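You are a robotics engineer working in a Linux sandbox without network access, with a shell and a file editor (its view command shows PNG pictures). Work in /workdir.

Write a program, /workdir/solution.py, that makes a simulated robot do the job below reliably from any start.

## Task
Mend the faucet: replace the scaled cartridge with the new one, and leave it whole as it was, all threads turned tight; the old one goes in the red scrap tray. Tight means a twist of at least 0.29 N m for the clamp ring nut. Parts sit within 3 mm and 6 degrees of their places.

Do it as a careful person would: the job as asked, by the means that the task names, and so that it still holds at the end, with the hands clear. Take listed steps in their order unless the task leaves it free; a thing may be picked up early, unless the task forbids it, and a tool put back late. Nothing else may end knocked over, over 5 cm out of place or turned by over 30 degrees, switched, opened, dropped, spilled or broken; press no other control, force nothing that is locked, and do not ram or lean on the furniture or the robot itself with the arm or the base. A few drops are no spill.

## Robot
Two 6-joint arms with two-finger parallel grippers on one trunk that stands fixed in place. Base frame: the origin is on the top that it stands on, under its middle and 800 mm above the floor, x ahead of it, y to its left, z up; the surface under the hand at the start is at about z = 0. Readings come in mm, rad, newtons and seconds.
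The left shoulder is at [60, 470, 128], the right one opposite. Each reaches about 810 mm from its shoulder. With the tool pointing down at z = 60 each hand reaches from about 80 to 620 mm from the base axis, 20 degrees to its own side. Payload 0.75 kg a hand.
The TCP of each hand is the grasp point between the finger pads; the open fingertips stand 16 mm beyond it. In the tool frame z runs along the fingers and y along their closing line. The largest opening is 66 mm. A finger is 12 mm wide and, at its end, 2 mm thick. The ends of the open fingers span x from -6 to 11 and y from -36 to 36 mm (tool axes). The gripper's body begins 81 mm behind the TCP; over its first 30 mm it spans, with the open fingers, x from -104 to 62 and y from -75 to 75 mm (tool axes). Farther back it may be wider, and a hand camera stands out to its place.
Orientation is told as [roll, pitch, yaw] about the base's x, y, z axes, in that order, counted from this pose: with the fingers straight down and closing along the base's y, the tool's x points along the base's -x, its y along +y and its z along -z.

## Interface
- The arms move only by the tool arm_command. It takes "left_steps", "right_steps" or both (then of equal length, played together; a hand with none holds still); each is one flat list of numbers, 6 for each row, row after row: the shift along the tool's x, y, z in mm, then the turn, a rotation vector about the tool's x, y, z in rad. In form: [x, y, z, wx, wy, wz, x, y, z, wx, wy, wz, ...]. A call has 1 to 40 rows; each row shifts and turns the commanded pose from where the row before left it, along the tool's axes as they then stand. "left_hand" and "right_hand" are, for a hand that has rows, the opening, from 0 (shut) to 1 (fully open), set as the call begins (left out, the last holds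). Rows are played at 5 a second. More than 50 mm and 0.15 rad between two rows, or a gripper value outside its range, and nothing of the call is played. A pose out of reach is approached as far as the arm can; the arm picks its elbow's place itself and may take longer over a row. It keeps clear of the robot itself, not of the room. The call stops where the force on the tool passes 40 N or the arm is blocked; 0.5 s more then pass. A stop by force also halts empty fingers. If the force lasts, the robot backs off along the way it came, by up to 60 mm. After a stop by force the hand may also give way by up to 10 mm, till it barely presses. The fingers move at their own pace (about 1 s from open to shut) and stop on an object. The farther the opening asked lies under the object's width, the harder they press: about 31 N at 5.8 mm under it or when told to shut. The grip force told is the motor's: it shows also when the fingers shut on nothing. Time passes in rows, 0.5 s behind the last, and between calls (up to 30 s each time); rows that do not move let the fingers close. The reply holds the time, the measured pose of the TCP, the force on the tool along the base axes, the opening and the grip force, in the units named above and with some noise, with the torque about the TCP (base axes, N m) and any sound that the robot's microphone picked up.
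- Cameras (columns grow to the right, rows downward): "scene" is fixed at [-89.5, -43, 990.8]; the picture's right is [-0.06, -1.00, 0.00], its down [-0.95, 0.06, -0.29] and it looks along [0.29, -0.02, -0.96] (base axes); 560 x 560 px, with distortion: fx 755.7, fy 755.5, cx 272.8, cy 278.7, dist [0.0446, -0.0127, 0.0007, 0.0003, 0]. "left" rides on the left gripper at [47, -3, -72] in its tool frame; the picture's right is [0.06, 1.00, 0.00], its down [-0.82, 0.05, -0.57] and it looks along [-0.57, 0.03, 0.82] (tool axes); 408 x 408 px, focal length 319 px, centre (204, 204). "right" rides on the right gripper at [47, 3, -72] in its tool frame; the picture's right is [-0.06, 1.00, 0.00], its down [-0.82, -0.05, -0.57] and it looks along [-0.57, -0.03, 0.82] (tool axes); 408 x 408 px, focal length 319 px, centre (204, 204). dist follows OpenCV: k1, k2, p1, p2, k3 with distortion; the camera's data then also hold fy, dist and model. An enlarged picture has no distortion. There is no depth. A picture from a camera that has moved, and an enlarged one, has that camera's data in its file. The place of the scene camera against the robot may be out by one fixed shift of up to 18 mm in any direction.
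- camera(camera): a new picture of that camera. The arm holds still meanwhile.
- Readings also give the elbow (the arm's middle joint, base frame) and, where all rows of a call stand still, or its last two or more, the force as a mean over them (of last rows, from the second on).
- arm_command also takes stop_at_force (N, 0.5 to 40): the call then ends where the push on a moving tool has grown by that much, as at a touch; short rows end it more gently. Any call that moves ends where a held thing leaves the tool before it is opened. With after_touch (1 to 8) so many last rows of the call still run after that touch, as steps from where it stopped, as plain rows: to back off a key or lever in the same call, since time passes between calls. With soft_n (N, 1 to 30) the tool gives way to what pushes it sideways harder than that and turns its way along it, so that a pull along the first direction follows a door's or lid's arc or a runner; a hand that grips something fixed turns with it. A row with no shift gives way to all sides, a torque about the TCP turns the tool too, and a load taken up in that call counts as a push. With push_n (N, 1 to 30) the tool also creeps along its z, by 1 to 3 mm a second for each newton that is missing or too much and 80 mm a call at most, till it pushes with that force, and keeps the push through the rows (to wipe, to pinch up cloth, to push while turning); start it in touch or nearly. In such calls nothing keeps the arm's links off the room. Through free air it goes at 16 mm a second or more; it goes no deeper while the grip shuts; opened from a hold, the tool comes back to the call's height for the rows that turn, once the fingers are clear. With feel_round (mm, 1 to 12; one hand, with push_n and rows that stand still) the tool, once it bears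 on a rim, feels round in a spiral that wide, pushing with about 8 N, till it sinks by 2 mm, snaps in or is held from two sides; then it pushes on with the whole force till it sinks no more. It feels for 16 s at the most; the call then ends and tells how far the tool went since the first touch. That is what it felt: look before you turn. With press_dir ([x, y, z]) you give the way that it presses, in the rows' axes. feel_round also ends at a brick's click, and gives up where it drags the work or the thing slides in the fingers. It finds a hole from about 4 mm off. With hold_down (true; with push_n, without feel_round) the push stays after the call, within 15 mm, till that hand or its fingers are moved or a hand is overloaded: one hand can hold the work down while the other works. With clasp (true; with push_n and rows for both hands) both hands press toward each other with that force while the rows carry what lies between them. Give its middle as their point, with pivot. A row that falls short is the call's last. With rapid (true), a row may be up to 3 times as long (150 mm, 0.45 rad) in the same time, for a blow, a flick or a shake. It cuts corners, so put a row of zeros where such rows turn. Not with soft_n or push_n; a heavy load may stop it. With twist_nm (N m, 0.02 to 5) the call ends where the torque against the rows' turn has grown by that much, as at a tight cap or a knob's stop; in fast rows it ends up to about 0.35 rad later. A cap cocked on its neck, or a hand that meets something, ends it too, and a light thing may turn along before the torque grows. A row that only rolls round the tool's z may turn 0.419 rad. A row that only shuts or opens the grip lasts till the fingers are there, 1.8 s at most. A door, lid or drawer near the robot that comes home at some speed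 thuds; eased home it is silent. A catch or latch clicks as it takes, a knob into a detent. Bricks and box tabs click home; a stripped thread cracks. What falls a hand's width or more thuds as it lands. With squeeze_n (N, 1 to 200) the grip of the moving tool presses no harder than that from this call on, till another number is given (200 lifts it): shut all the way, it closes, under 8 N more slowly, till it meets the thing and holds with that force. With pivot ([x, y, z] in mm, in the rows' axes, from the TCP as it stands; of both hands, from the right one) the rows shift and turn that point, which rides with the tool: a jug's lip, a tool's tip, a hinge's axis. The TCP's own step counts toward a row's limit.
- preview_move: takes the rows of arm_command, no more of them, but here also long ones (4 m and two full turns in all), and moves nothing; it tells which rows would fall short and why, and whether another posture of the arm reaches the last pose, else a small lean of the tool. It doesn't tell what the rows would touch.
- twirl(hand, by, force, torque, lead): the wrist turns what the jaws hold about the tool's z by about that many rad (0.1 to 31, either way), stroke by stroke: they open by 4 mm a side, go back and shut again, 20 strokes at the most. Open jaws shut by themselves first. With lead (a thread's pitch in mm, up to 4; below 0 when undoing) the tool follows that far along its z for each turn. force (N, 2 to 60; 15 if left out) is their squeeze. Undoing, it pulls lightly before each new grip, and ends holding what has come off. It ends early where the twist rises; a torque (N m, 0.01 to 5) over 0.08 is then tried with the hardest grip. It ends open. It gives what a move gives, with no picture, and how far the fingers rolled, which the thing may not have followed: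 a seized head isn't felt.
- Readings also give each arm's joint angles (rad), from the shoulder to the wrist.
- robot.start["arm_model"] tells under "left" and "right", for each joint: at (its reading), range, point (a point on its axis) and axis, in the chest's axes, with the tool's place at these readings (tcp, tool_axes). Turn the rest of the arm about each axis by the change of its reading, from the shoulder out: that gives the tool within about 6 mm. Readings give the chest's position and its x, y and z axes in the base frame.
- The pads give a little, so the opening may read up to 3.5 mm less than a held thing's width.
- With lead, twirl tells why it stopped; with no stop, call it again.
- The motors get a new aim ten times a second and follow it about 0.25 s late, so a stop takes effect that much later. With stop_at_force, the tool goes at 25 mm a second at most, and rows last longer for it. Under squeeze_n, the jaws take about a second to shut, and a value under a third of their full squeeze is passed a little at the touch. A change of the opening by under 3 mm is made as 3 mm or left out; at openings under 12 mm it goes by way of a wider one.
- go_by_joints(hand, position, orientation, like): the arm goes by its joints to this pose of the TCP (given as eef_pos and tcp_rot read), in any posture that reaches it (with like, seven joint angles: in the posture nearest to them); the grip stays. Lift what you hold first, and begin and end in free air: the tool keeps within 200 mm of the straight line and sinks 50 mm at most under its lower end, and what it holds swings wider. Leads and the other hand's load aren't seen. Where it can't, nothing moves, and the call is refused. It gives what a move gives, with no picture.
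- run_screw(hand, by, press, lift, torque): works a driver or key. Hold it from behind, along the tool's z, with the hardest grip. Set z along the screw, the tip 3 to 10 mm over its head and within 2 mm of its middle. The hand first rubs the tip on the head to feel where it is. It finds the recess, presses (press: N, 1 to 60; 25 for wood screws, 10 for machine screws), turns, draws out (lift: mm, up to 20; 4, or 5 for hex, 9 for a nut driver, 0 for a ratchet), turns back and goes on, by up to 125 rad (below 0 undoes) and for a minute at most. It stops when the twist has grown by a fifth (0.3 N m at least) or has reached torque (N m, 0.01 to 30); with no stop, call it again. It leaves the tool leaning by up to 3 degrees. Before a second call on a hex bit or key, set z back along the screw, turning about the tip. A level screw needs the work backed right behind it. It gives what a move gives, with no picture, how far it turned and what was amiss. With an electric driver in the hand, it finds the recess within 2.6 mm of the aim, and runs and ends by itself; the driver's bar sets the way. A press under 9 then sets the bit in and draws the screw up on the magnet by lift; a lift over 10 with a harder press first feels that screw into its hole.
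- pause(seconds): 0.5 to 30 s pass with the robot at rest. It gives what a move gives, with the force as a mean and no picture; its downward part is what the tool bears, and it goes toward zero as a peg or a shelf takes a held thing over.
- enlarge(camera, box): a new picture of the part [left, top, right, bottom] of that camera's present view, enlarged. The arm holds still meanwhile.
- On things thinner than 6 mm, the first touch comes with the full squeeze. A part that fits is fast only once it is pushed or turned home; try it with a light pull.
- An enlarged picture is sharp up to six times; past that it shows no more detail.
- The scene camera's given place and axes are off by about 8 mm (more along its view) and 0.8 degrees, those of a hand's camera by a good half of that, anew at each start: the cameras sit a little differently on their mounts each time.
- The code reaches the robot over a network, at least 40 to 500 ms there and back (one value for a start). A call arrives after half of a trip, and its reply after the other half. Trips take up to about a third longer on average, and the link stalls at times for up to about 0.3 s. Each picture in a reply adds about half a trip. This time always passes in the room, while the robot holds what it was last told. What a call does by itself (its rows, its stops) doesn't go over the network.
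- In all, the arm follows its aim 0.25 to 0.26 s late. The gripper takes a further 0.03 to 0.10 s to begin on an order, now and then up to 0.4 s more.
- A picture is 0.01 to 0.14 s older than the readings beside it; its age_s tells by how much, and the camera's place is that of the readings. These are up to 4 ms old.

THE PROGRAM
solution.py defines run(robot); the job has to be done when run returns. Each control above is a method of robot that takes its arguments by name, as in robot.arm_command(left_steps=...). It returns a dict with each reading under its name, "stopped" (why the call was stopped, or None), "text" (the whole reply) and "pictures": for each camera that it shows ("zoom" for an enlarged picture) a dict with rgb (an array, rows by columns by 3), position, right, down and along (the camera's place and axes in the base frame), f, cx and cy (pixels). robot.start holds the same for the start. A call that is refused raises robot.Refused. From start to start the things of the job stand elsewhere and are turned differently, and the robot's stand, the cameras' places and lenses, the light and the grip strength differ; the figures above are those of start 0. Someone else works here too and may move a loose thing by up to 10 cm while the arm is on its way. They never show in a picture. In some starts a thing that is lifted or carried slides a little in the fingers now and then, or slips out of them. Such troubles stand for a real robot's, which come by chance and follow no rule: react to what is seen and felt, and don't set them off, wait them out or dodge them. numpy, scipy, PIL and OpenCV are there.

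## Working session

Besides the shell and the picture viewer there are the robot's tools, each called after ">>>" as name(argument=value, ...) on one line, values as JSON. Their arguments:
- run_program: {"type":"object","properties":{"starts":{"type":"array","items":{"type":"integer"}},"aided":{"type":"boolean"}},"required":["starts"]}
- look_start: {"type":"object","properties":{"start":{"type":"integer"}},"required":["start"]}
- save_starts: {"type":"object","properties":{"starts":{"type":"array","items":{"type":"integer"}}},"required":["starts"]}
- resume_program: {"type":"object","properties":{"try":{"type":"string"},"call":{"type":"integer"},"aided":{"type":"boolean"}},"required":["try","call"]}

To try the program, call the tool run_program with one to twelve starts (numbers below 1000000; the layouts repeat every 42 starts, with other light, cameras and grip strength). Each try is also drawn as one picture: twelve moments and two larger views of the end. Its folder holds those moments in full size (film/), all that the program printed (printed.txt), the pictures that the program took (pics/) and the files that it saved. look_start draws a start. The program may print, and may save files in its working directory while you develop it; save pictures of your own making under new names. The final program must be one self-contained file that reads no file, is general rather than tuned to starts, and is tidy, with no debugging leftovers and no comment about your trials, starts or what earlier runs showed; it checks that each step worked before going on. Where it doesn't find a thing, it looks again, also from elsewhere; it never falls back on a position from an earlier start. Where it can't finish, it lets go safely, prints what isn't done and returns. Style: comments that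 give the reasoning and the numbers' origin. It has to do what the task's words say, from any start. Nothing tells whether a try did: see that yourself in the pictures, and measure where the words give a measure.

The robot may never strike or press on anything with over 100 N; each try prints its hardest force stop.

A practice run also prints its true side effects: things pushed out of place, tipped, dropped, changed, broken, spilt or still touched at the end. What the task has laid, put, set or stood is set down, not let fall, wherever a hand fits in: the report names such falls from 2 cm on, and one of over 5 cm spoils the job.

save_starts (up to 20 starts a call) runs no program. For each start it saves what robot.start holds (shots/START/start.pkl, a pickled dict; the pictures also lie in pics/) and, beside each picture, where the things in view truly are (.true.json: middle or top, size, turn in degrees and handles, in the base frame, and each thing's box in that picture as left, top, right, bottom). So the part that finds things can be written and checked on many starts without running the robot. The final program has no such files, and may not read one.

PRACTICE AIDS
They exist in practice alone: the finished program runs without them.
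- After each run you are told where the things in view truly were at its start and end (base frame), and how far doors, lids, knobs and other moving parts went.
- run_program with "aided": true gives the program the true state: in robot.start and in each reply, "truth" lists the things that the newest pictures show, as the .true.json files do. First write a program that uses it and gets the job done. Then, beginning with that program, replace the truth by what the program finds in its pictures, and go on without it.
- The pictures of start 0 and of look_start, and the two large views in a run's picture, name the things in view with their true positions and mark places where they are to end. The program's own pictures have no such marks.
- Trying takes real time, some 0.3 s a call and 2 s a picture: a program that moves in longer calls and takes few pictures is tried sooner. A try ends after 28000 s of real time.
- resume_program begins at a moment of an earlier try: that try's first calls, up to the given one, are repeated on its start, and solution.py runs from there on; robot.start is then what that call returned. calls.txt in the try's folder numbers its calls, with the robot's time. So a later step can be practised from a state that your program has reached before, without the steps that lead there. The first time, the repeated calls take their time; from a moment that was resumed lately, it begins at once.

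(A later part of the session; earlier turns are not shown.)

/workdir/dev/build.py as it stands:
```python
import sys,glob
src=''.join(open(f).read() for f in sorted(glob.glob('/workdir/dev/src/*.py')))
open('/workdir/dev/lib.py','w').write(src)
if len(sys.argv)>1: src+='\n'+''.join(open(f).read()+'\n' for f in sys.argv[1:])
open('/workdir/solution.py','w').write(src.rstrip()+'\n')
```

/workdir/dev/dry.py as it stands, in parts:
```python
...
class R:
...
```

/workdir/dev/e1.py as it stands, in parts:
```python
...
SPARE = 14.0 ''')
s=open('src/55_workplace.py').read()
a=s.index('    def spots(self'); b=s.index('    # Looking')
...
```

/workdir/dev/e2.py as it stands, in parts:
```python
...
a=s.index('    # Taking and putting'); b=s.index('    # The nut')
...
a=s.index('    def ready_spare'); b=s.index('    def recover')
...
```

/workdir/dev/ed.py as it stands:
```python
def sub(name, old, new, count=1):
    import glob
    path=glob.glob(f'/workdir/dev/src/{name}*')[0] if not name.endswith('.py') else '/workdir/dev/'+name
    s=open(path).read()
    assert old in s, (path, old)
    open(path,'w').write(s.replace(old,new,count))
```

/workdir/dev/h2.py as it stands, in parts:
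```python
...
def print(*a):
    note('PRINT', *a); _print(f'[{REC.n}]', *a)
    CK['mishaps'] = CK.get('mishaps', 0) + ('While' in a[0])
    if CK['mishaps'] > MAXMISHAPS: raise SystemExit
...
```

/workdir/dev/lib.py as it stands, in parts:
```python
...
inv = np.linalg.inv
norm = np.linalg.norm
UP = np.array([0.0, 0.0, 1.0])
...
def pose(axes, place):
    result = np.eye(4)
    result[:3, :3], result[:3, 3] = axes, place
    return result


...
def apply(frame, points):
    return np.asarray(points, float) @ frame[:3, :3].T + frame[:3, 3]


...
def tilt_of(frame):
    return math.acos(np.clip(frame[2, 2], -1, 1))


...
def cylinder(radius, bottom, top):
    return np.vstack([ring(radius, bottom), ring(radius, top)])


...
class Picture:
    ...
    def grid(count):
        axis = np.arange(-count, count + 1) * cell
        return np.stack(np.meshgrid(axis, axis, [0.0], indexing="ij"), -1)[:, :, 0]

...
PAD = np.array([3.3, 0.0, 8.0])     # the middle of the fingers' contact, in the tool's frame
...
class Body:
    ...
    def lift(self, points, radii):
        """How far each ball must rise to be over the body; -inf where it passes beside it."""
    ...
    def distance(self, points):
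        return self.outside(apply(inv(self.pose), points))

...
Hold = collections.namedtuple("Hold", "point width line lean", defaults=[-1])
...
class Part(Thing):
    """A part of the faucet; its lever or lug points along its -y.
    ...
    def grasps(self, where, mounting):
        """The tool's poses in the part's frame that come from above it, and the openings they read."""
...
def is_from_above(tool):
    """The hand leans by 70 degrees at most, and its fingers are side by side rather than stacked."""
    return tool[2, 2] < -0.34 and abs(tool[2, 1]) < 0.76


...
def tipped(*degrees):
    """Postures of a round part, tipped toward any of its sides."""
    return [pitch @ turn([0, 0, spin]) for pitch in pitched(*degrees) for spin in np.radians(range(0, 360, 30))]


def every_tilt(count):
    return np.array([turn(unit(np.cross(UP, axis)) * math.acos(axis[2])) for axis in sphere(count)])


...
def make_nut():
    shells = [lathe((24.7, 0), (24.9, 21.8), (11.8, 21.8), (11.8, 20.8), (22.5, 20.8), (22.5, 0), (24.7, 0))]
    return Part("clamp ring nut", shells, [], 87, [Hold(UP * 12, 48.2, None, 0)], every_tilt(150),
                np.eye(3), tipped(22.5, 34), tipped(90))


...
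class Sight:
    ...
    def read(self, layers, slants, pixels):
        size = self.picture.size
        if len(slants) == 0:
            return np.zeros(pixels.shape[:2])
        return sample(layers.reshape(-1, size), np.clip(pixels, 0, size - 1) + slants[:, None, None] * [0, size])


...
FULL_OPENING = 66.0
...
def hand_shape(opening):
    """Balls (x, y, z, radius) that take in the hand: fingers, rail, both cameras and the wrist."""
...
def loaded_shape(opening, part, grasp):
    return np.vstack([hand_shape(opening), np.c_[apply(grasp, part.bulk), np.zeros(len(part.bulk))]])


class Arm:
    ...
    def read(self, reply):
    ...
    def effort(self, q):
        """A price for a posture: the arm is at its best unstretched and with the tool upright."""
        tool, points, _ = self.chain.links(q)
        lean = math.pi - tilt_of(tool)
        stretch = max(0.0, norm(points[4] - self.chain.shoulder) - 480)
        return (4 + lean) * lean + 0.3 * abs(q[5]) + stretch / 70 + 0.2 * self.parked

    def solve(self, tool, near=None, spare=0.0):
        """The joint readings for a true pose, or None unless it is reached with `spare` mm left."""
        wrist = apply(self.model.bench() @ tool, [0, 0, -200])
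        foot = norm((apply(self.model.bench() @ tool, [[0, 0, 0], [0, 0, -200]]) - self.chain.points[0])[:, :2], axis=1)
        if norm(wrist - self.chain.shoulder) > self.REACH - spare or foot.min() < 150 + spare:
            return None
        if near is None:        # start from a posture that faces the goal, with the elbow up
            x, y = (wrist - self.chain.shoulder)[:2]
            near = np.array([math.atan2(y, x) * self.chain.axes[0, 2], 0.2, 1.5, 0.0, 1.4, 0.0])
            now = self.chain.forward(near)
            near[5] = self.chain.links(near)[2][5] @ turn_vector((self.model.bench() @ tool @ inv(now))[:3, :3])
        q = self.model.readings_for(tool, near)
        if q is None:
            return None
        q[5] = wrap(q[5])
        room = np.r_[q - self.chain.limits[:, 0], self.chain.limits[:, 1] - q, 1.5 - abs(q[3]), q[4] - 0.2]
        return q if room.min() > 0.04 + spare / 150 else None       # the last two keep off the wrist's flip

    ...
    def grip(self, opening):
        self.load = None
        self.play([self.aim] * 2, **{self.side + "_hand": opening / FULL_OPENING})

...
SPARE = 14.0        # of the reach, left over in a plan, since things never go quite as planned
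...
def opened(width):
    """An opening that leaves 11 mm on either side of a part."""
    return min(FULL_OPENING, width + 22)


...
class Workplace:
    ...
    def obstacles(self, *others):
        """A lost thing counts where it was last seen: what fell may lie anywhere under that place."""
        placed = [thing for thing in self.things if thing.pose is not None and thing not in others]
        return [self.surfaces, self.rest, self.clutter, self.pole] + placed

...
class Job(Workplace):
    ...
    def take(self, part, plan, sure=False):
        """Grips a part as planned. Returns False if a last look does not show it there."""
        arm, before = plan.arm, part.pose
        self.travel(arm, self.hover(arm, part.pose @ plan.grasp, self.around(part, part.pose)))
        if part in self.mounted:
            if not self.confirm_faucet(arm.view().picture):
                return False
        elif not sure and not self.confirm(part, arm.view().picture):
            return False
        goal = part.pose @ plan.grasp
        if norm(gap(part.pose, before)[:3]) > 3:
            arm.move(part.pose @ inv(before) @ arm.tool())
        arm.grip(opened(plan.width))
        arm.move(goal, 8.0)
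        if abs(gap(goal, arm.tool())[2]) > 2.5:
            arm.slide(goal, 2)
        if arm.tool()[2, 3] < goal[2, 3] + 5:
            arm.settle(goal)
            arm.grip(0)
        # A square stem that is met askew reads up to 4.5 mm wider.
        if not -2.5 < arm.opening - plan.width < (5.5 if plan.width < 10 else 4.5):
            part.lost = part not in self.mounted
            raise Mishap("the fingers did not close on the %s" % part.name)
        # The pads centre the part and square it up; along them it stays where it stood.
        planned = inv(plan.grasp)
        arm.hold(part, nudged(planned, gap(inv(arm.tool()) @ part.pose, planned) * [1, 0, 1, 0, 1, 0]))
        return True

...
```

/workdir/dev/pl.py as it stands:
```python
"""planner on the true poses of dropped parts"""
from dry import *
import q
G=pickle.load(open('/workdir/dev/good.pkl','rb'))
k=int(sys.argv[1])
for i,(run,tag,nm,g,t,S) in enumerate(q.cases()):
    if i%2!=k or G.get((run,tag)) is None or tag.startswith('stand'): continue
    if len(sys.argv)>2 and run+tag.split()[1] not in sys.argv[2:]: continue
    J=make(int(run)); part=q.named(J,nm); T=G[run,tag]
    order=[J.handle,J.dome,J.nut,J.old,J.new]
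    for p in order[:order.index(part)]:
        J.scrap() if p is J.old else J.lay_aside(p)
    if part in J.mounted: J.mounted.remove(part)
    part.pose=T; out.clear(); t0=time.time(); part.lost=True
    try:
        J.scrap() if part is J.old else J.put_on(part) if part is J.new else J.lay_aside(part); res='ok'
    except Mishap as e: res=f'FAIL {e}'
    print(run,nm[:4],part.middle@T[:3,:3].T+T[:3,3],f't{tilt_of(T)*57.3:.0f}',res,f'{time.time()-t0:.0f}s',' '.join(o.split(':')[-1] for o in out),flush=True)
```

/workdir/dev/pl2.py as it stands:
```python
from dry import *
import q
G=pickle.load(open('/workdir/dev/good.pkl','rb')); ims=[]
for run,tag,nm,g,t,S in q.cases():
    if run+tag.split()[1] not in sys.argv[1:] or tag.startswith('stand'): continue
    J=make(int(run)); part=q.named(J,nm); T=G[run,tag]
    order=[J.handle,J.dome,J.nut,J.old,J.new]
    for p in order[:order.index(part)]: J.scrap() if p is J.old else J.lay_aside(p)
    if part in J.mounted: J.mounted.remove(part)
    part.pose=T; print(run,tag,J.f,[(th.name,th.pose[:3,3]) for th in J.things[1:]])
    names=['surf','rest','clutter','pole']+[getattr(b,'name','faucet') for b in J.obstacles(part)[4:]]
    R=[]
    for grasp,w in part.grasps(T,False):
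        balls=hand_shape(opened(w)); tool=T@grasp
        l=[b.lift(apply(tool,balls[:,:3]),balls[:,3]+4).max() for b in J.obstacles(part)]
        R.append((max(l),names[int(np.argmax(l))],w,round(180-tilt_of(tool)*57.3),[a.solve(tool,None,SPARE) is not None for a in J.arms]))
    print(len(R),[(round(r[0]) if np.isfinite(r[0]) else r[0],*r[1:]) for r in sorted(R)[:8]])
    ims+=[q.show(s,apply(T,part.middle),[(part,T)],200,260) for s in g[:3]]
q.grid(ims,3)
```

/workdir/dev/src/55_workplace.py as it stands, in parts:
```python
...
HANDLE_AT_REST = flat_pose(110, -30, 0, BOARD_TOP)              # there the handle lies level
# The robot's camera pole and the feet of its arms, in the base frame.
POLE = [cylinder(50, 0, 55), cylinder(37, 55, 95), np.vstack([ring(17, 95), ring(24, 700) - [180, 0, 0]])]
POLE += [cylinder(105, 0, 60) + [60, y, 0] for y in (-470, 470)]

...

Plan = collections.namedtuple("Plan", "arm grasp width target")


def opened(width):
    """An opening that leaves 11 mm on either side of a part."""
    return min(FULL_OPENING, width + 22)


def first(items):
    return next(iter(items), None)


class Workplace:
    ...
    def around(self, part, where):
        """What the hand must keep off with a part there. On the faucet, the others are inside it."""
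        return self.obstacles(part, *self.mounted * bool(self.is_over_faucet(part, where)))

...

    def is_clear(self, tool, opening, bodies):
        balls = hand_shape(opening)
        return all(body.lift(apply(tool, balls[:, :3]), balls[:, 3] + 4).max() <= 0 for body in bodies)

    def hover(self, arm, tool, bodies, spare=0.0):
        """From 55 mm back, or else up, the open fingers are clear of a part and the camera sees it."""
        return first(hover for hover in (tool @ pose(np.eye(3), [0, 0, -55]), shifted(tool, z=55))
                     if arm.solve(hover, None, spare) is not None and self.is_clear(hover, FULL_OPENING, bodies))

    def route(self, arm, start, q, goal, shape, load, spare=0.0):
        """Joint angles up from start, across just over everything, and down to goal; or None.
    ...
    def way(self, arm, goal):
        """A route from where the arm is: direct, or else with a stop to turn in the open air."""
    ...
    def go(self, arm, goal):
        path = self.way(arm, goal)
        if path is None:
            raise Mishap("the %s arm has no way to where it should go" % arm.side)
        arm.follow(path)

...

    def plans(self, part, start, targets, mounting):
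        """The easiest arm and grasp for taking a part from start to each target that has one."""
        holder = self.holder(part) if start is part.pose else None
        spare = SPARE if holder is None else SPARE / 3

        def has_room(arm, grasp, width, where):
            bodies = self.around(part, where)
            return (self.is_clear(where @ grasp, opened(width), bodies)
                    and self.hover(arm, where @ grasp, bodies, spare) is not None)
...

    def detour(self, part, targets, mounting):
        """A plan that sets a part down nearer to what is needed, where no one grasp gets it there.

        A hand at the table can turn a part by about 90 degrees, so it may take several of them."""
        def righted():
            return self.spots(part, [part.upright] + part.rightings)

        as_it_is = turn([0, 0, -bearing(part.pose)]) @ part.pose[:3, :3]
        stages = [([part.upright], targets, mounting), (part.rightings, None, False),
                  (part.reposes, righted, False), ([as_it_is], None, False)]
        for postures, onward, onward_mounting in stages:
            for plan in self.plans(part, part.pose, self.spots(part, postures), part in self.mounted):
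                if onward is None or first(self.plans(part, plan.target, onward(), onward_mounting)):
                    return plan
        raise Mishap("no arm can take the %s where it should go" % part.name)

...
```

```bash
cd /workdir/dev; python3 - <<'EOF'
from ed import sub
sub('pl2.py','''        balls=hand_shape(opened(w)); tool=T@grasp
        l=[b.lift(apply(tool,balls[:,:3]),balls[:,3]+4).max() for b in J.obstacles(part)]
        R.append((max(l),names[int(np.argmax(l))],w,round(180-tilt_of(tool)*57.3),[a.solve(tool,None,SPARE) is not None for a in J.arms]))
''','''        tool=T@grasp; d=[]
        for op in (opened(w),w+12):
            balls=hand_shape(op); d.append([(b.distance(apply(tool,balls[:,:3]))-balls[:,3]).min() for b in J.obstacles(part)])
        reach=''.join(a.side[0] for a in J.arms if a.solve(tool,None,SPARE) is not None)
        if reach: R.append((-min(d[1]),round(min(d[0])),names[int(np.argmin(d[1]))][:6],w,round(180-tilt_of(tool)*57.3),reach))
''')
sub('pl2.py','sorted(R)[:8]','sorted(R)[:5]'); sub('pl2.py',"print(run,tag,J.f,[(th.name,th.pose[:3,3]) for th in J.things[1:]])","print(run,tag,J.f)")
sub('pl2.py','round(r[0]) if','-round(r[0]) if'); sub('pl2.py','g[:3]','g[:2]'); sub('pl2.py','q.grid(ims,3)','q.grid(ims,4)')
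EOF
python3 pl2.py 118handle 85handle 88scaled 96dome | cut -c1-420
```

```text
118 look handle [250. -50.]
49 [(2, 2, 'clutte', 35, 35, 'r'), (0, 0, 'clutte', 35, 28, 'r'), (-1, -1, 'clutte', 35, 28, 'r'), (-1, -5, 'surf', 35, 49, 'l'), (-1, -5, 'surf', 35, 48, 'lr')]
85 look handle [200.  50.]
46 [(2, 0, 'surf', 35, 32, 'l'), (2, 0, 'surf', 35, 31, 'lr'), (2, 0, 'surf', 35, 28, 'l'), (2, 0, 'surf', 35, 27, 'lr'), (2, 0, 'surf', 35, 31, 'lr')]
88 look scaled cartridge [200.   0.]
153 [(0, 0, 'faucet', 8, 42, 'r'), (-1, -1, 'faucet', 8, 31, 'r'), (-1, -1, 'faucet', 8, 26, 'lr'), (-1, -1, 'faucet', 8, 19, 'r'), (-1, -1, 'faucet', 8, 31, 'r')]
96 look dome cover [200.  50.]
0 []
```

View /workdir/dev/a.png

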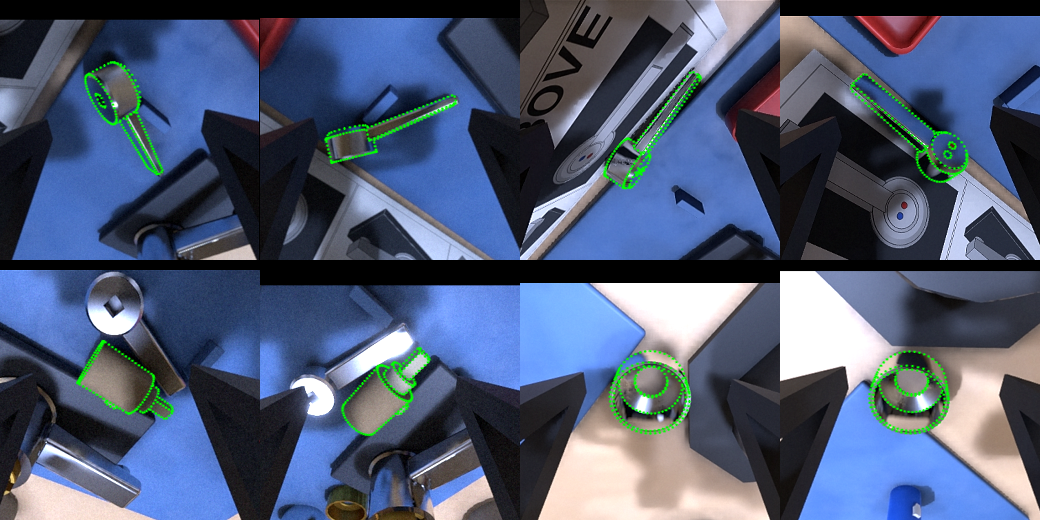

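```bash
cd /workdir/dev; cat > e6.py <<'EOF'
from ed import sub
sub('50','foot.min() < 150 + spare','foot.min() < 110 + spare')
sub('55','''POLE += [cylinder(105, 0, 60) + [60, y, 0] for y in (-470, 470)]''','''POLE += [solid + [60, y, 0] for y in (-470, 470) for solid in (cylinder(105, 0, 60), cylinder(58, 60, 220))]''')
sub('55','# The robot\'s camera pole and the feet of its arms, in the base frame.','# The robot\'s camera pole and the feet and shoulders of its arms, in the base frame.')
sub('55','"arm grasp width target")','"arm grasp width opening target")')
sub('55','''def opened(width):
    """An opening that leaves 11 mm on either side of a part."""
    return min(FULL_OPENING, width + 22)
''','''def opened(width, gaps=11.0):
    """An opening that leaves a gap on either side of a part."""
    return min(FULL_OPENING, width + 2 * gaps)
''')
sub('55','''    def is_clear(self, tool, opening, bodies):
        balls = hand_shape(opening)
        return all(body.lift(apply(tool, balls[:, :3]), balls[:, 3] + 4).max() <= 0 for body in bodies)''','''    def is_clear(self, tool, opening, bodies, margin=4.0):
        balls = hand_shape(opening)
        return all(body.lift(apply(tool, balls[:, :3]), balls[:, 3] + margin).max() <= 0 for body in bodies)''')
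s=open('src/55_workplace.py').read()
a=s.index('    def plans(self'); b=s.index('    def detour')
s=s[:a]+'''    def ways_to_take(self, part, start, mounting):
        """Plans without a target, each with its joint angles. Only where there is no roomy grasp
        may the fingers open less widely and brush what is next to the part."""
        bodies, reached = self.around(part, start), []
        for (grasp, width), arm in itertools.product(part.grasps(start, mounting), self.arms):
            q = arm.solve(start @ grasp, None, SPARE)
            if q is not None and self.hover(arm, start @ grasp, bodies, SPARE) is not None:
                reached.append((arm, grasp, width, q))
        for gaps, margin in ((11, 4), (7, 0), (6, -2)):
            ways = [(Plan(arm, grasp, width, opened(width, gaps), None), q) for arm, grasp, width, q in reached
                    if self.is_clear(start @ grasp, opened(width, gaps), bodies, margin)]
            if ways or mounting:
                break
        return ways

    def plans(self, part, start, targets, mounting):
        """The easiest arm and grasp for taking a part from start to each target that has one."""
        holder = self.holder(part) if start is part.pose else None
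        if holder is None:
            spare, ways = SPARE, self.ways_to_take(part, start, mounting)
        else:
            spare, ways = SPARE / 3, [(Plan(holder, inv(holder.grasp), holder.width, None, None), holder.q)]

        def price(plan, q, target):
            tool = target @ plan.grasp
            end = plan.arm.solve(tool, None, spare) if is_from_above(tool) else None
            if end is None:
                return np.inf
            # Held far from its middle, a part swings; and a finger under it is in its way when it is let go.
            swing = norm(apply(plan.grasp, PAD) - part.bulk.mean(0)) / 15
            return plan.arm.effort(q) + plan.arm.effort(end) + swing + 5 * abs(tool[2, 1])

        def works(plan, q, target):
            arm, tool, bodies = plan.arm, target @ plan.grasp, self.around(part, target)
            return (self.is_clear(tool, opened(plan.width), bodies) and self.hover(arm, tool, bodies, spare) is not None
                    and self.route(arm, start @ plan.grasp, q, tool, loaded_shape(plan.width, part, inv(plan.grasp)), part, spare)
                    and (holder is not None or start is not part.pose
                         or self.way(arm, self.hover(arm, start @ plan.grasp, self.around(part, start)))))

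        for target in targets:
            prices = [price(plan, q, target) for plan, q in ways]
            plan = first(ways[i][0] for i in np.argsort(prices) if prices[i] < np.inf and works(*ways[i], target))
            if plan is not None:
                yield plan._replace(target=target)

'''+s[b:]
open('src/55_workplace.py','w').write(s)
sub('60','arm.grip(opened(plan.width))','arm.grip(plan.opening)')
sub('35','''    return Part("clamp ring nut", shells, [], 87, [Hold(UP * 12, 48.2, None, 0)], every_tilt(150),
                np.eye(3), tipped(22.5, 34), tipped(90))''','''    holds = [Hold(UP * 12, 48.2, None, 0), Hold(UP * 11, 20.5, [0, 0, 1])]
    return Part("clamp ring nut", shells, [], 87, holds, every_tilt(150), np.eye(3), tipped(22.5, 34), tipped(90))''')
EOF
python3 e6.py; cd ..; python3 dev/build.py; cd dev; export OMP_NUM_THREADS=1; A="118handle 85handle 88scaled 96dome 114clamp 120handle 88handle"; (timeout 560 python3 pl.py 0 $A > pl0.txt 2>&1 &  timeout 560 python3 pl.py 1 $A > pl1.txt 2>&1; wait); cat pl0.txt pl1.txt | sed 's/\.[0-9]*//g; s/-0/0/g' | cut -c1-190; (python3 dry.py $(seq 0 20) &  python3 dry.py $(seq 21 41); wait) | cut -c1-400 | awk '{ if ($0 ~ /ok/) printf "%s:%s ", $1, $(NF); else print }'
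```

```text
114 clam [-184   18    25] t89 ok 18s <3> r28/30w20[  10 -247]t90 <3> r37/45w48[   4 -254]t23 <3> r11/11w48[ 104 -220]t0
118 hand [116 -86  26] t122 FAIL no arm can take the handle where it should go 3s <3>
120 hand [122 -72  33 ] t91 ok 4s <3> l22/49w7[ -5 101]t42 <4> l5/11w35[110 -30]t0
85 hand [ 186 -137   18] t65 ok 1s <3> l38/34w35[110 -30]t0
88 scal [ 64 -66  28] t87 ok 4s <4> r14/11w8[ 135 -219]t90 <3>
96 dome [-68 305  22] t178 ok 7s <3> l36/61w54[ 95 146]t90 <3> l45/45w54[-52 143]t0
88 hand [ 94 -58  19] t175 ok 40s <4> l5/3w35[-37 198 ]t177 <4> l59/68w16[ 0 188]t56 <4> l9/11w35[110 -30]t0
21:582 0:656 22:579 1:579 23:615 2:580 24:577 3:578 25:612 26:578 4:621 27:578 5:604 6:612 28:703 7:611 8:583 29:635 9:578 30:577 31:584 10:584 11:569 32:578 12:584 13:576 33:620 14:584 34:586 15:572 35:622 16:611 36:570 17:573 37:578 18:581 38:571 39:577 19:577 40:578 20:584 41:603 
```

```bash
cd /workdir && ls && ls dev dev/src && wc -l dev/src/*.py solution.py && cat dev/mk.sh dev/drops.py
```

```text
dev
pics
runs
shots
solution.py
start0
dev:
a.png
an1.py
an2.py
an3.py
an4.py
an5.py
an6.py
an7.py
an8.py
an9.py
b.png
ba.py
base.py
build.py
cal.pkl
cfg.py
common.py
d1.py
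d2.py
drops.py
dry.py
e1.py
e2.py
e3.py
e4.py
e5.py
e6.py
ed.py
fits_clamp.pkl
fits_dome.pkl
fits_handle.pkl
fits_new.pkl
fits_scaled.pkl
fnd.py
g1.py
g_cart.png
g_dome.png
g_handle.png
g_nut.png
geo_cart.pkl
geo_dome.pkl
geo_handle.pkl
geo_nut.pkl
good.pkl
h2.py
harness.py
hyp0.pkl
hyp1.pkl
lg.py
lib.py
lib1.py
m0.png
m1.py
mk.sh
mont.py
nut.py
o1.txt
o2.txt
p2.py
p3.py
pl.py
pl0.txt
pl1.txt
pl2.py
plot.py
q.py
q1.py
q2.py
q3.py
q4.py
q5.py
q6.py
q7.py
sh.py
src
src_v1
summ.py
t1.py
t10.py
t11.py
t12.py
t2.py
t3.py
t4.py
t5.py
t6.py
t7.py
t8.py
t9.py
tr.sh
trk.pkl
v.py
vis0.py
x.py

dev/src:
10_geom.py
20_picture.py
30_board.py
35_things.py
37_matching.py
40_model.py
50_arm.py
55_workplace.py
60_job.py
   126 dev/src/10_geom.py
   110 dev/src/20_picture.py
   178 dev/src/30_board.py
   212 dev/src/35_things.py
   144 dev/src/37_matching.py
   214 dev/src/40_model.py
   252 dev/src/50_arm.py
   483 dev/src/55_workplace.py
   358 dev/src/60_job.py
  2077 solution.py
  4154 total
#!/bin/bash
# mk.sh [run checkpoint [stop]] : build with harness
cd /workdir
echo "" > dev/cfg.py
if [ -n "$1" ] && [ "$1" != "-" ]; then echo "FROM=('$1','$2')" >> dev/cfg.py; python3 - <<P
import sys,pickle; sys.path.insert(0,'dev'); import lib
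print('resume at call', pickle.load(open('runs/$1/ck_$2.pkl','rb'))[0])
P
fi
if [ -n "$3" ]; then echo "STOP_AT='$3'" >> dev/cfg.py; fi
python3 dev/build.py dev/h2.py dev/cfg.py && python3 -c "import solution" && date

# ---- deliberate drops during the real job (development only) ----
_follow0 = Arm.follow
def _drop_follow(arm, path, extra=0.0):
    part = arm.load
    if part is not None and np.ndim(extra) == 0 and len(path) > 9 and part not in JOB.mounted:
        if 'rng' not in CK:
            CK['rng'] = np.random.default_rng(int(REC.start['pictures']['scene']['rgb'].sum() % 99973) + SEED)
            CK['carry'] = 0; CK['when'] = set(CK['rng'].choice(10, NDROPS, replace=False).tolist())
        CK['carry'] += 1
        if CK['carry'] - 1 in CK['when'] or (part.name in ALWAYS and part.name not in CK):
            CK[part.name] = 1
            k = int(CK['rng'].integers(2, len(path) - 1))
            _follow0(arm, path[:k]); note('DROP', part.name, P(part.pose))
            arm.load = None; part.lost = True
            arm.play([q + arm.lag(q, arm.way) for q in (path[k:k + 2] or path[-1:] * 2)], **{arm.side + '_hand': 1.0})
            raise Mishap('DROPPED ' + part.name)
    return _follow0(arm, path, extra)
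Arm.follow = _drop_follow
SEED = 0; NDROPS = 3; ALWAYS = (); MAXCLOCK = 3500; MAXMISHAPS = 8
```

```bash
cd /workdir && cat dev/src/60_job.py
```

```text
# ---------------------------------------------------------------------------------------------
# The job
# ---------------------------------------------------------------------------------------------

STEM_TOP, BORE_TOP = 135.0, 94.0
THREAD = 19.0               # rad from the nut's seat to the end of its thread
LEAD = 1.5 / (2 * math.pi)  # mm per rad
STROKE = 2.45               # the wrist rolls this far either way, well inside its range
TIGHT = 0.29                # N m, as the task has it
TWIST = 0.38                # aimed at, for the reading's noise of 0.03; the fingers hold about 0.55


class Job(Workplace):
    """The steps. Each can be begun again from wherever a mishap has left things."""

    def __init__(self, robot):
        super().__init__(robot)
        self.nut_rise = 0.0         # over its seat, along the thread
        self.nut_yaw = 0.0          # of the hand that turns it
        self.nut_turned = 0.0       # since it was put on
        self.nut_astray = False     # it missed the thread, and has to be put on anew

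    def set_up(self):
        for arm in self.arms:
            self.park(arm)
            arm.model = None
        bench = self.find_board()
        self.pole.pose = inv(bench)
        for arm in self.arms:
            self.calibrate(arm, bench)
        # Each camera has the robot's own place only to a centimetre; their mean is better.
        benches = np.mean([bench] + [arm.model.bench() for arm in self.arms], 0)
        self.pole.pose = inv(flat_pose(benches[0, 3], benches[1, 3], heading(benches)))

    # Taking and putting

    def take(self, part, plan, sure=False):
        """Grips a part as planned. Returns False if a last look does not show it there."""
        arm, before = plan.arm, part.pose
        self.travel(arm, self.hover(arm, part.pose @ plan.grasp, self.around(part, part.pose)))
        if part in self.mounted:
            if not self.confirm_faucet(arm.view().picture):
                return False
        elif not sure and not self.confirm(part, arm.view().picture):
            return False
        goal = part.pose @ plan.grasp
        if norm(gap(part.pose, before)[:3]) > 3:
            arm.move(part.pose @ inv(before) @ arm.tool())
        arm.grip(plan.opening)
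        arm.move(goal, 8.0)
        if abs(gap(goal, arm.tool())[2]) > 2.5:
            arm.slide(goal, 2)
        if arm.tool()[2, 3] < goal[2, 3] + 5:
            arm.settle(goal)
            arm.grip(0)
        # A square stem that is met askew reads up to 4.5 mm wider.
        if not -2.5 < arm.opening - plan.width < (5.5 if plan.width < 10 else 4.5):
            part.lost = part not in self.mounted
            raise Mishap("the fingers did not close on the %s" % part.name)
        # The pads centre the part and square it up; along them it stays where it stood.
        planned = inv(plan.grasp)
        arm.hold(part, nudged(planned, gap(inv(arm.tool()) @ part.pose, planned) * [1, 0, 1, 0, 1, 0]))
        return True

    def let_go(self, arm):
        """Opens the fingers no wider than needed, and draws the hand back."""
        bodies = self.obstacles() if arm.load is None else self.around(arm.load, arm.load.pose)
        arm.relax()
        arm.grip(opened(arm.opening))
        tool = arm.tool()
        for back in (self.hover(arm, tool, bodies), shifted(tool, z=45), shifted(tool, z=25)):
            if back is not None and arm.line(tool, back, arm.q) is not None:
                arm.move(back, 10.0)
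                break
        arm.grip(FULL_OPENING)

    def set_down(self, part, plan):
        """Lowers a part till it bears, lets go, and looks how it has come to rest."""
        arm = plan.arm
        self.travel(arm, shifted(plan.target, z=CLEARANCE) @ inv(arm.grasp))
        self.confirm_grasp(arm, arm.view().picture)
        goal = shifted(plan.target @ inv(arm.grasp), z=-7)
        if arm.slide(goal, 1.5):        # it may have slid up in the fingers, or the arm's model is out
            arm.slide(shifted(goal, z=-10), 1.5)
        if arm.tool()[2, 3] > goal[2, 3] + 24:
            raise Mishap("something is in the way under the %s" % part.name)
        touched = part.pose
        self.let_go(arm)
        part.pose = shifted(plan.target, *(touched - plan.target)[:2, 3])
        stands = plan.target is HANDLE_AT_REST or norm(plan.target[2, :3] - part.upright[2]) < 0.01
        if part is self.new or not (stands and self.confirm(part, arm.view().picture)):
            self.search(part)       # it takes views from all round to find the lug, or a part that tipped

    def fetch(self, part, targets, mounting=False):
        """Gets a part in hand so that it can reach one of the poses that targets() lists."""
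        for _ in range(12):
            sure = False
            if part.lost:
                before = part.pose
                self.search(part)
                sure = norm(gap(part.pose, before)[:3]) < 2     # one view doubted what several confirm
            direct = first(self.plans(part, part.pose, targets(), mounting or part in self.mounted))
            plan = direct or self.detour(part, targets, mounting)
            if plan.arm.load is not part and not self.take(part, plan, sure):
                continue
            if part in self.mounted:
                self.pull_off(plan.arm, part)
            elif direct:
                return plan
            else:
                self.set_down(part, plan)
        raise Mishap("the %s could not be got hold of" % part.name)

    def pull_off(self, arm, part):
        """Handle and dome pop off with 2 to 6 N. The nut is unscrewed, and then lifts freely."""
        if part is self.nut:
            self.unscrew(arm)
        elif not arm.slide(shifted(arm.tool(), z=10), 14):
            raise Mishap("the %s does not come off" % part.name)
        self.mounted.remove(part)
        arm.move(flat_pose(*self.faucet.pose[:2, 3], heading(part.pose), self.clear_height(part)) @ inv(arm.grasp), 8.0)

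    def clear_height(self, part):
        """The height of a part's foot at which it has just left the faucet."""
        return (BORE_TOP if part in (self.old, self.new) else STEM_TOP) + 7

    # The nut

    def turn_nut(self, arm, angle, lift=0.0):
        """Turns the hand about the faucet's axis, following the thread if it holds the nut."""
        start = shifted(self.seat_of(self.nut), z=self.nut.holds[0].point[2] + self.nut_rise)
        lead = LEAD if arm.load is not None else 0.0
        steps = np.linspace(0, angle, int(abs(angle) / 0.13) + 2)[1:]
        path = [arm.q]
        for step in steps:
            goal = down_pose(*start[:3, 3] + UP * lead * step, self.nut_yaw + step) @ pose(np.eye(3), -PAD)
            path.append(arm.solve(goal, path[-1]))
            if path[-1] is None:
                raise Mishap("the %s arm cannot turn the nut" % arm.side)
        self.nut_yaw += angle
        self.nut_rise = np.clip(self.nut_rise + lead * angle, 0, LEAD * THREAD)
        arm.follow(path[1:], arm.give(lift))
        return goal

    def regrip_nut(self, arm, roll):
        """Lets go of the nut, winds the wrist to a roll, and grips again."""
        width = self.nut.holds[0].width
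        arm.relax()
        arm.grip(width + 12)
        self.nut_yaw = heading(arm.tool())
        arm.settle(self.turn_nut(arm, roll - arm.roll()))
        arm.grip(0)
        if abs(arm.opening - width) > 2.5:
            raise Mishap("the fingers did not close on the nut")
        arm.hold(self.nut, inv(arm.tool()) @ shifted(self.seat_of(self.nut), z=self.nut_rise))

    def unscrew(self, arm):
        """The faucet is light enough to be lifted by its nut, so the pull waits for a spare stroke."""
        needed = math.ceil((THREAD - self.nut_rise / LEAD) / (2 * STROKE) - 0.01) + 1
        for stroke in range(1, needed + 5):
            self.regrip_nut(arm, -STROKE)
            self.turn_nut(arm, 2 * STROKE, 1.0)
            if stroke >= needed and arm.slide(shifted(arm.tool(), z=9), 5):
                return
        raise Mishap("the nut does not come off")

    def tighten(self):
        """Screws the nut down, at the end in steps too short for the twist to outgrow the grip.

        The twist reading includes the wrist's friction, which the free run down the thread shows."""
        if self.nut_astray:
            self.put_on(self.nut)
        plan = first(self.plans(self.nut, self.nut.pose, [self.nut.pose], True))
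        if plan is None or not self.take(self.nut, plan):
            raise Mishap("the nut is not within reach where it was")
        arm, free, twist, seated = plan.arm, [0.15] * 3, 0.0, False
        self.regrip_nut(arm, STROKE)
        while twist < TWIST and self.nut_turned < 2 * THREAD:
            if arm.roll() < -STROKE + 0.2:
                self.regrip_nut(arm, STROKE)
            step = 0.04 if seated else 0.18 if self.nut_turned > THREAD - 2.5 else 0.58
            self.turn_nut(arm, -step, -3.0 if self.nut_turned < 2 * math.pi else -1.0)
            self.nut_turned += step
            twist = arm.twist - np.median(free)
            if twist < 0.15:
                free.append(arm.twist)
            else:
                seated = self.nut_turned > THREAD - 2.5
                if twist > TIGHT:       # at rest the friction fades from the reading, which adds a margin
                    twist = np.mean([arm.twist, arm.wait().twist, arm.wait().twist]) - np.median(free)
        self.let_go(arm)
        self.nut_astray = not THREAD - 4 < self.nut_turned < 2 * THREAD
        if self.nut_astray:
            raise Mishap("the nut stopped after %.1f turns, not 3" % (self.nut_turned / (2 * math.pi)))
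        self.nut.pose = self.seat_of(self.nut)
        print("The nut is tight: %.2f N m after %.1f turns." % (twist, self.nut_turned / (2 * math.pi)))

    # The steps

    def find_spare(self):
        """Makes sure of the tray and the new cartridge before anything is taken apart."""
        self.search_tray()
        self.search(self.new)

    def lay_aside(self, part):
        def places():
            if part is self.handle and self.is_free(part, HANDLE_AT_REST):
                yield HANDLE_AT_REST
            yield from self.spots(part, [part.upright])

        self.set_down(part, self.fetch(part, places))

    def is_free(self, part, where):
        return all(np.isinf(thing.lift(apply(where, part.bulk), 15.0)).all() for thing in self.known(part))

    def scrap(self):
        """Sets the scaled cartridge down in the middle of the tray, standing or else lying."""
        def places():
            floor = self.tray.pose[:3, 3] + UP * TRAY_FLOOR
            postures = [self.old.upright] if tilt_of(self.old.pose) < 0.9 else self.old.reposes
            for axes, yaw in itertools.product(postures, TURNS):
                yield self.old.resting(turn([0, 0, bearing(self.old.pose) + yaw]) @ axes, floor)

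        for _ in range(6):
            if self.tray.lost:
                self.search_tray()
            if self.old.lost:
                self.search(self.old)
            if self.is_scrapped():
                return
            plan = self.fetch(self.old, places)
            self.travel(plan.arm, shifted(plan.target, z=40) @ inv(plan.arm.grasp))
            if self.confirm(self.tray, plan.arm.view().picture):
                self.set_down(self.old, plan)
        raise Mishap("the scaled cartridge is not in the tray")

    def is_scrapped(self):
        """Whether the scaled cartridge is down on the tray's floor, with its middle well inside."""
        in_tray = inv(self.tray.pose) @ self.old.pose
        return (not self.holder(self.old) and apply(in_tray, self.old.corners)[:, 2].min() < TRAY_FLOOR + 4
                and np.abs(apply(in_tray, UP * 25)[:2]).max() < 42)

    def put_on(self, part):
        """Brings a part over the faucet and sets it home. A round one may be turned any way."""
        yaws = TURNS if part in (self.nut, self.dome) else [0.0]
        plan = self.fetch(part, lambda: [self.seat_of(part) @ flat_pose(0, 0, yaw) for yaw in yaws], True)
        arm, yaw = plan.arm, inv(self.seat_of(part)) @ plan.target
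        over = shifted(yaw, z=self.clear_height(part) - part.seat)
        self.travel(arm, shifted(self.seat_of(part) @ over, z=CLEARANCE - 7) @ inv(arm.grasp))
        picture = arm.view().picture
        if not self.confirm_faucet(picture):
            raise Mishap("the faucet is no longer where it stood")
        self.confirm_grasp(arm, picture)
        arm.move(self.seat_of(part) @ over @ inv(arm.grasp))
        arm.settle(self.seat_of(part) @ over @ inv(arm.grasp), arm.grasp[:3, 3])
        rise = LEAD * THREAD if part is self.nut else 0.0       # the nut comes to rest on its thread
        home = shifted(self.seat_of(part) @ yaw, z=rise)
        if not self.press_home(arm, home):
            self.lay_aside(part)        # there it is measured and taken anew
            part.lost = True
            raise Mishap("the %s does not go home" % part.name)
        self.let_go(arm)
        self.mounted.append(part)
        part.pose = home
        if part is self.nut:
            self.nut_rise, self.nut_turned, self.nut_astray = rise, 0.0, False

    def press_home(self, arm, home):
        """Lowers the load to a pose. Dome and handle are pushed on till they are heard to snap."""
        part = arm.load
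        for _ in range(4):
            arm.slide(shifted(home, z=-7) @ inv(arm.grasp), 3, 5.0, "snap")
            if "snap" not in arm.sounds and part.pose[2, 3] > home[2, 3] + 4:
                self.confirm_grasp(arm, arm.view().picture)     # it may merely have slid in the fingers
            if "snap" in arm.sounds or part.pose[2, 3] < home[2, 3] + 4:
                break
            arm.feel(home @ inv(arm.grasp))
        else:
            return False
        if part not in (self.dome, self.handle):
            return True
        if "snap" not in arm.sounds:
            arm.slide(shifted(home, z=-12) @ inv(arm.grasp), 16, 5.0, "snap")
        return "snap" in arm.sounds

    def finish(self):
        """Takes the hands away, and looks once more that the scaled cartridge is in the tray."""
        picture = self.overhead()
        for thing in (self.tray, self.old):
            self.confirm(thing, picture)
        self.scrap()
        for arm in self.arms:
            self.park(arm)

    def recover(self):
        """After a mishap: a hand keeps only what is loose, and else opens and goes aside."""
        for arm in self.arms:
            if arm.parked or arm.model is None:
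                continue
            if arm.load in self.mounted or (arm.load is None and arm.opening < FULL_OPENING - 2):
                self.let_go(arm)
            else:
                arm.relax()
        for part in self.mounted:
            part.pose, part.lost = shifted(self.seat_of(part), z=self.nut_rise * (part is self.nut)), False
        for arm in self.arms:
            if arm.load is None:
                self.park(arm)

    def give_up(self):
        """Sets down what a hand still holds, and takes the hands away, each as far as it can."""
        for arm in self.arms:
            with contextlib.suppress(Mishap, self.robot.Refused):
                self.recover()
                part = arm.load
                if part is not None:
                    spots = self.spots(part, [part.upright] + part.reposes)
                    plan = first(self.plans(part, part.pose, spots, False))
                    if plan is not None:
                        self.set_down(part, plan)
            with contextlib.suppress(Mishap, self.robot.Refused):
                if arm.load is not None:        # no free place is in reach: straight down, then
                    arm.slide(shifted(arm.tool(), z=-arm.tool()[2, 3]), 1.5)
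                    self.let_go(arm)
            with contextlib.suppress(Mishap, self.robot.Refused):
                self.park(arm)


def run(robot):
    job = Job(robot)
    steps = [("find the faucet", job.set_up),
             ("find the tray and the new cartridge", job.find_spare),
             ("take off the handle", lambda: job.lay_aside(job.handle)),
             ("take off the dome cover", lambda: job.lay_aside(job.dome)),
             ("take off the clamp ring nut", lambda: job.lay_aside(job.nut)),
             ("put the scaled cartridge in the tray", job.scrap),
             ("put in the new cartridge", lambda: job.put_on(job.new)),
             ("put on the clamp ring nut", lambda: job.put_on(job.nut)),
             ("tighten the clamp ring nut", job.tighten),
             ("put on the dome cover", lambda: job.put_on(job.dome)),
             ("put on the handle", lambda: job.put_on(job.handle)),
             ("take the hands away and check the tray", job.finish)]
    for index, (name, step) in enumerate(steps):
        for attempt in range(6):
            try:
                if attempt:
                    job.recover()
                step()
                break
            except (Mishap, robot.Refused) as mishap:
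                print("While trying to %s: %s." % (name, mishap))
        else:
            job.give_up()
            print("Not done: " + "; ".join(name for name, _ in steps[index:]) + ".")
            return
    print("The faucet is mended.")
```

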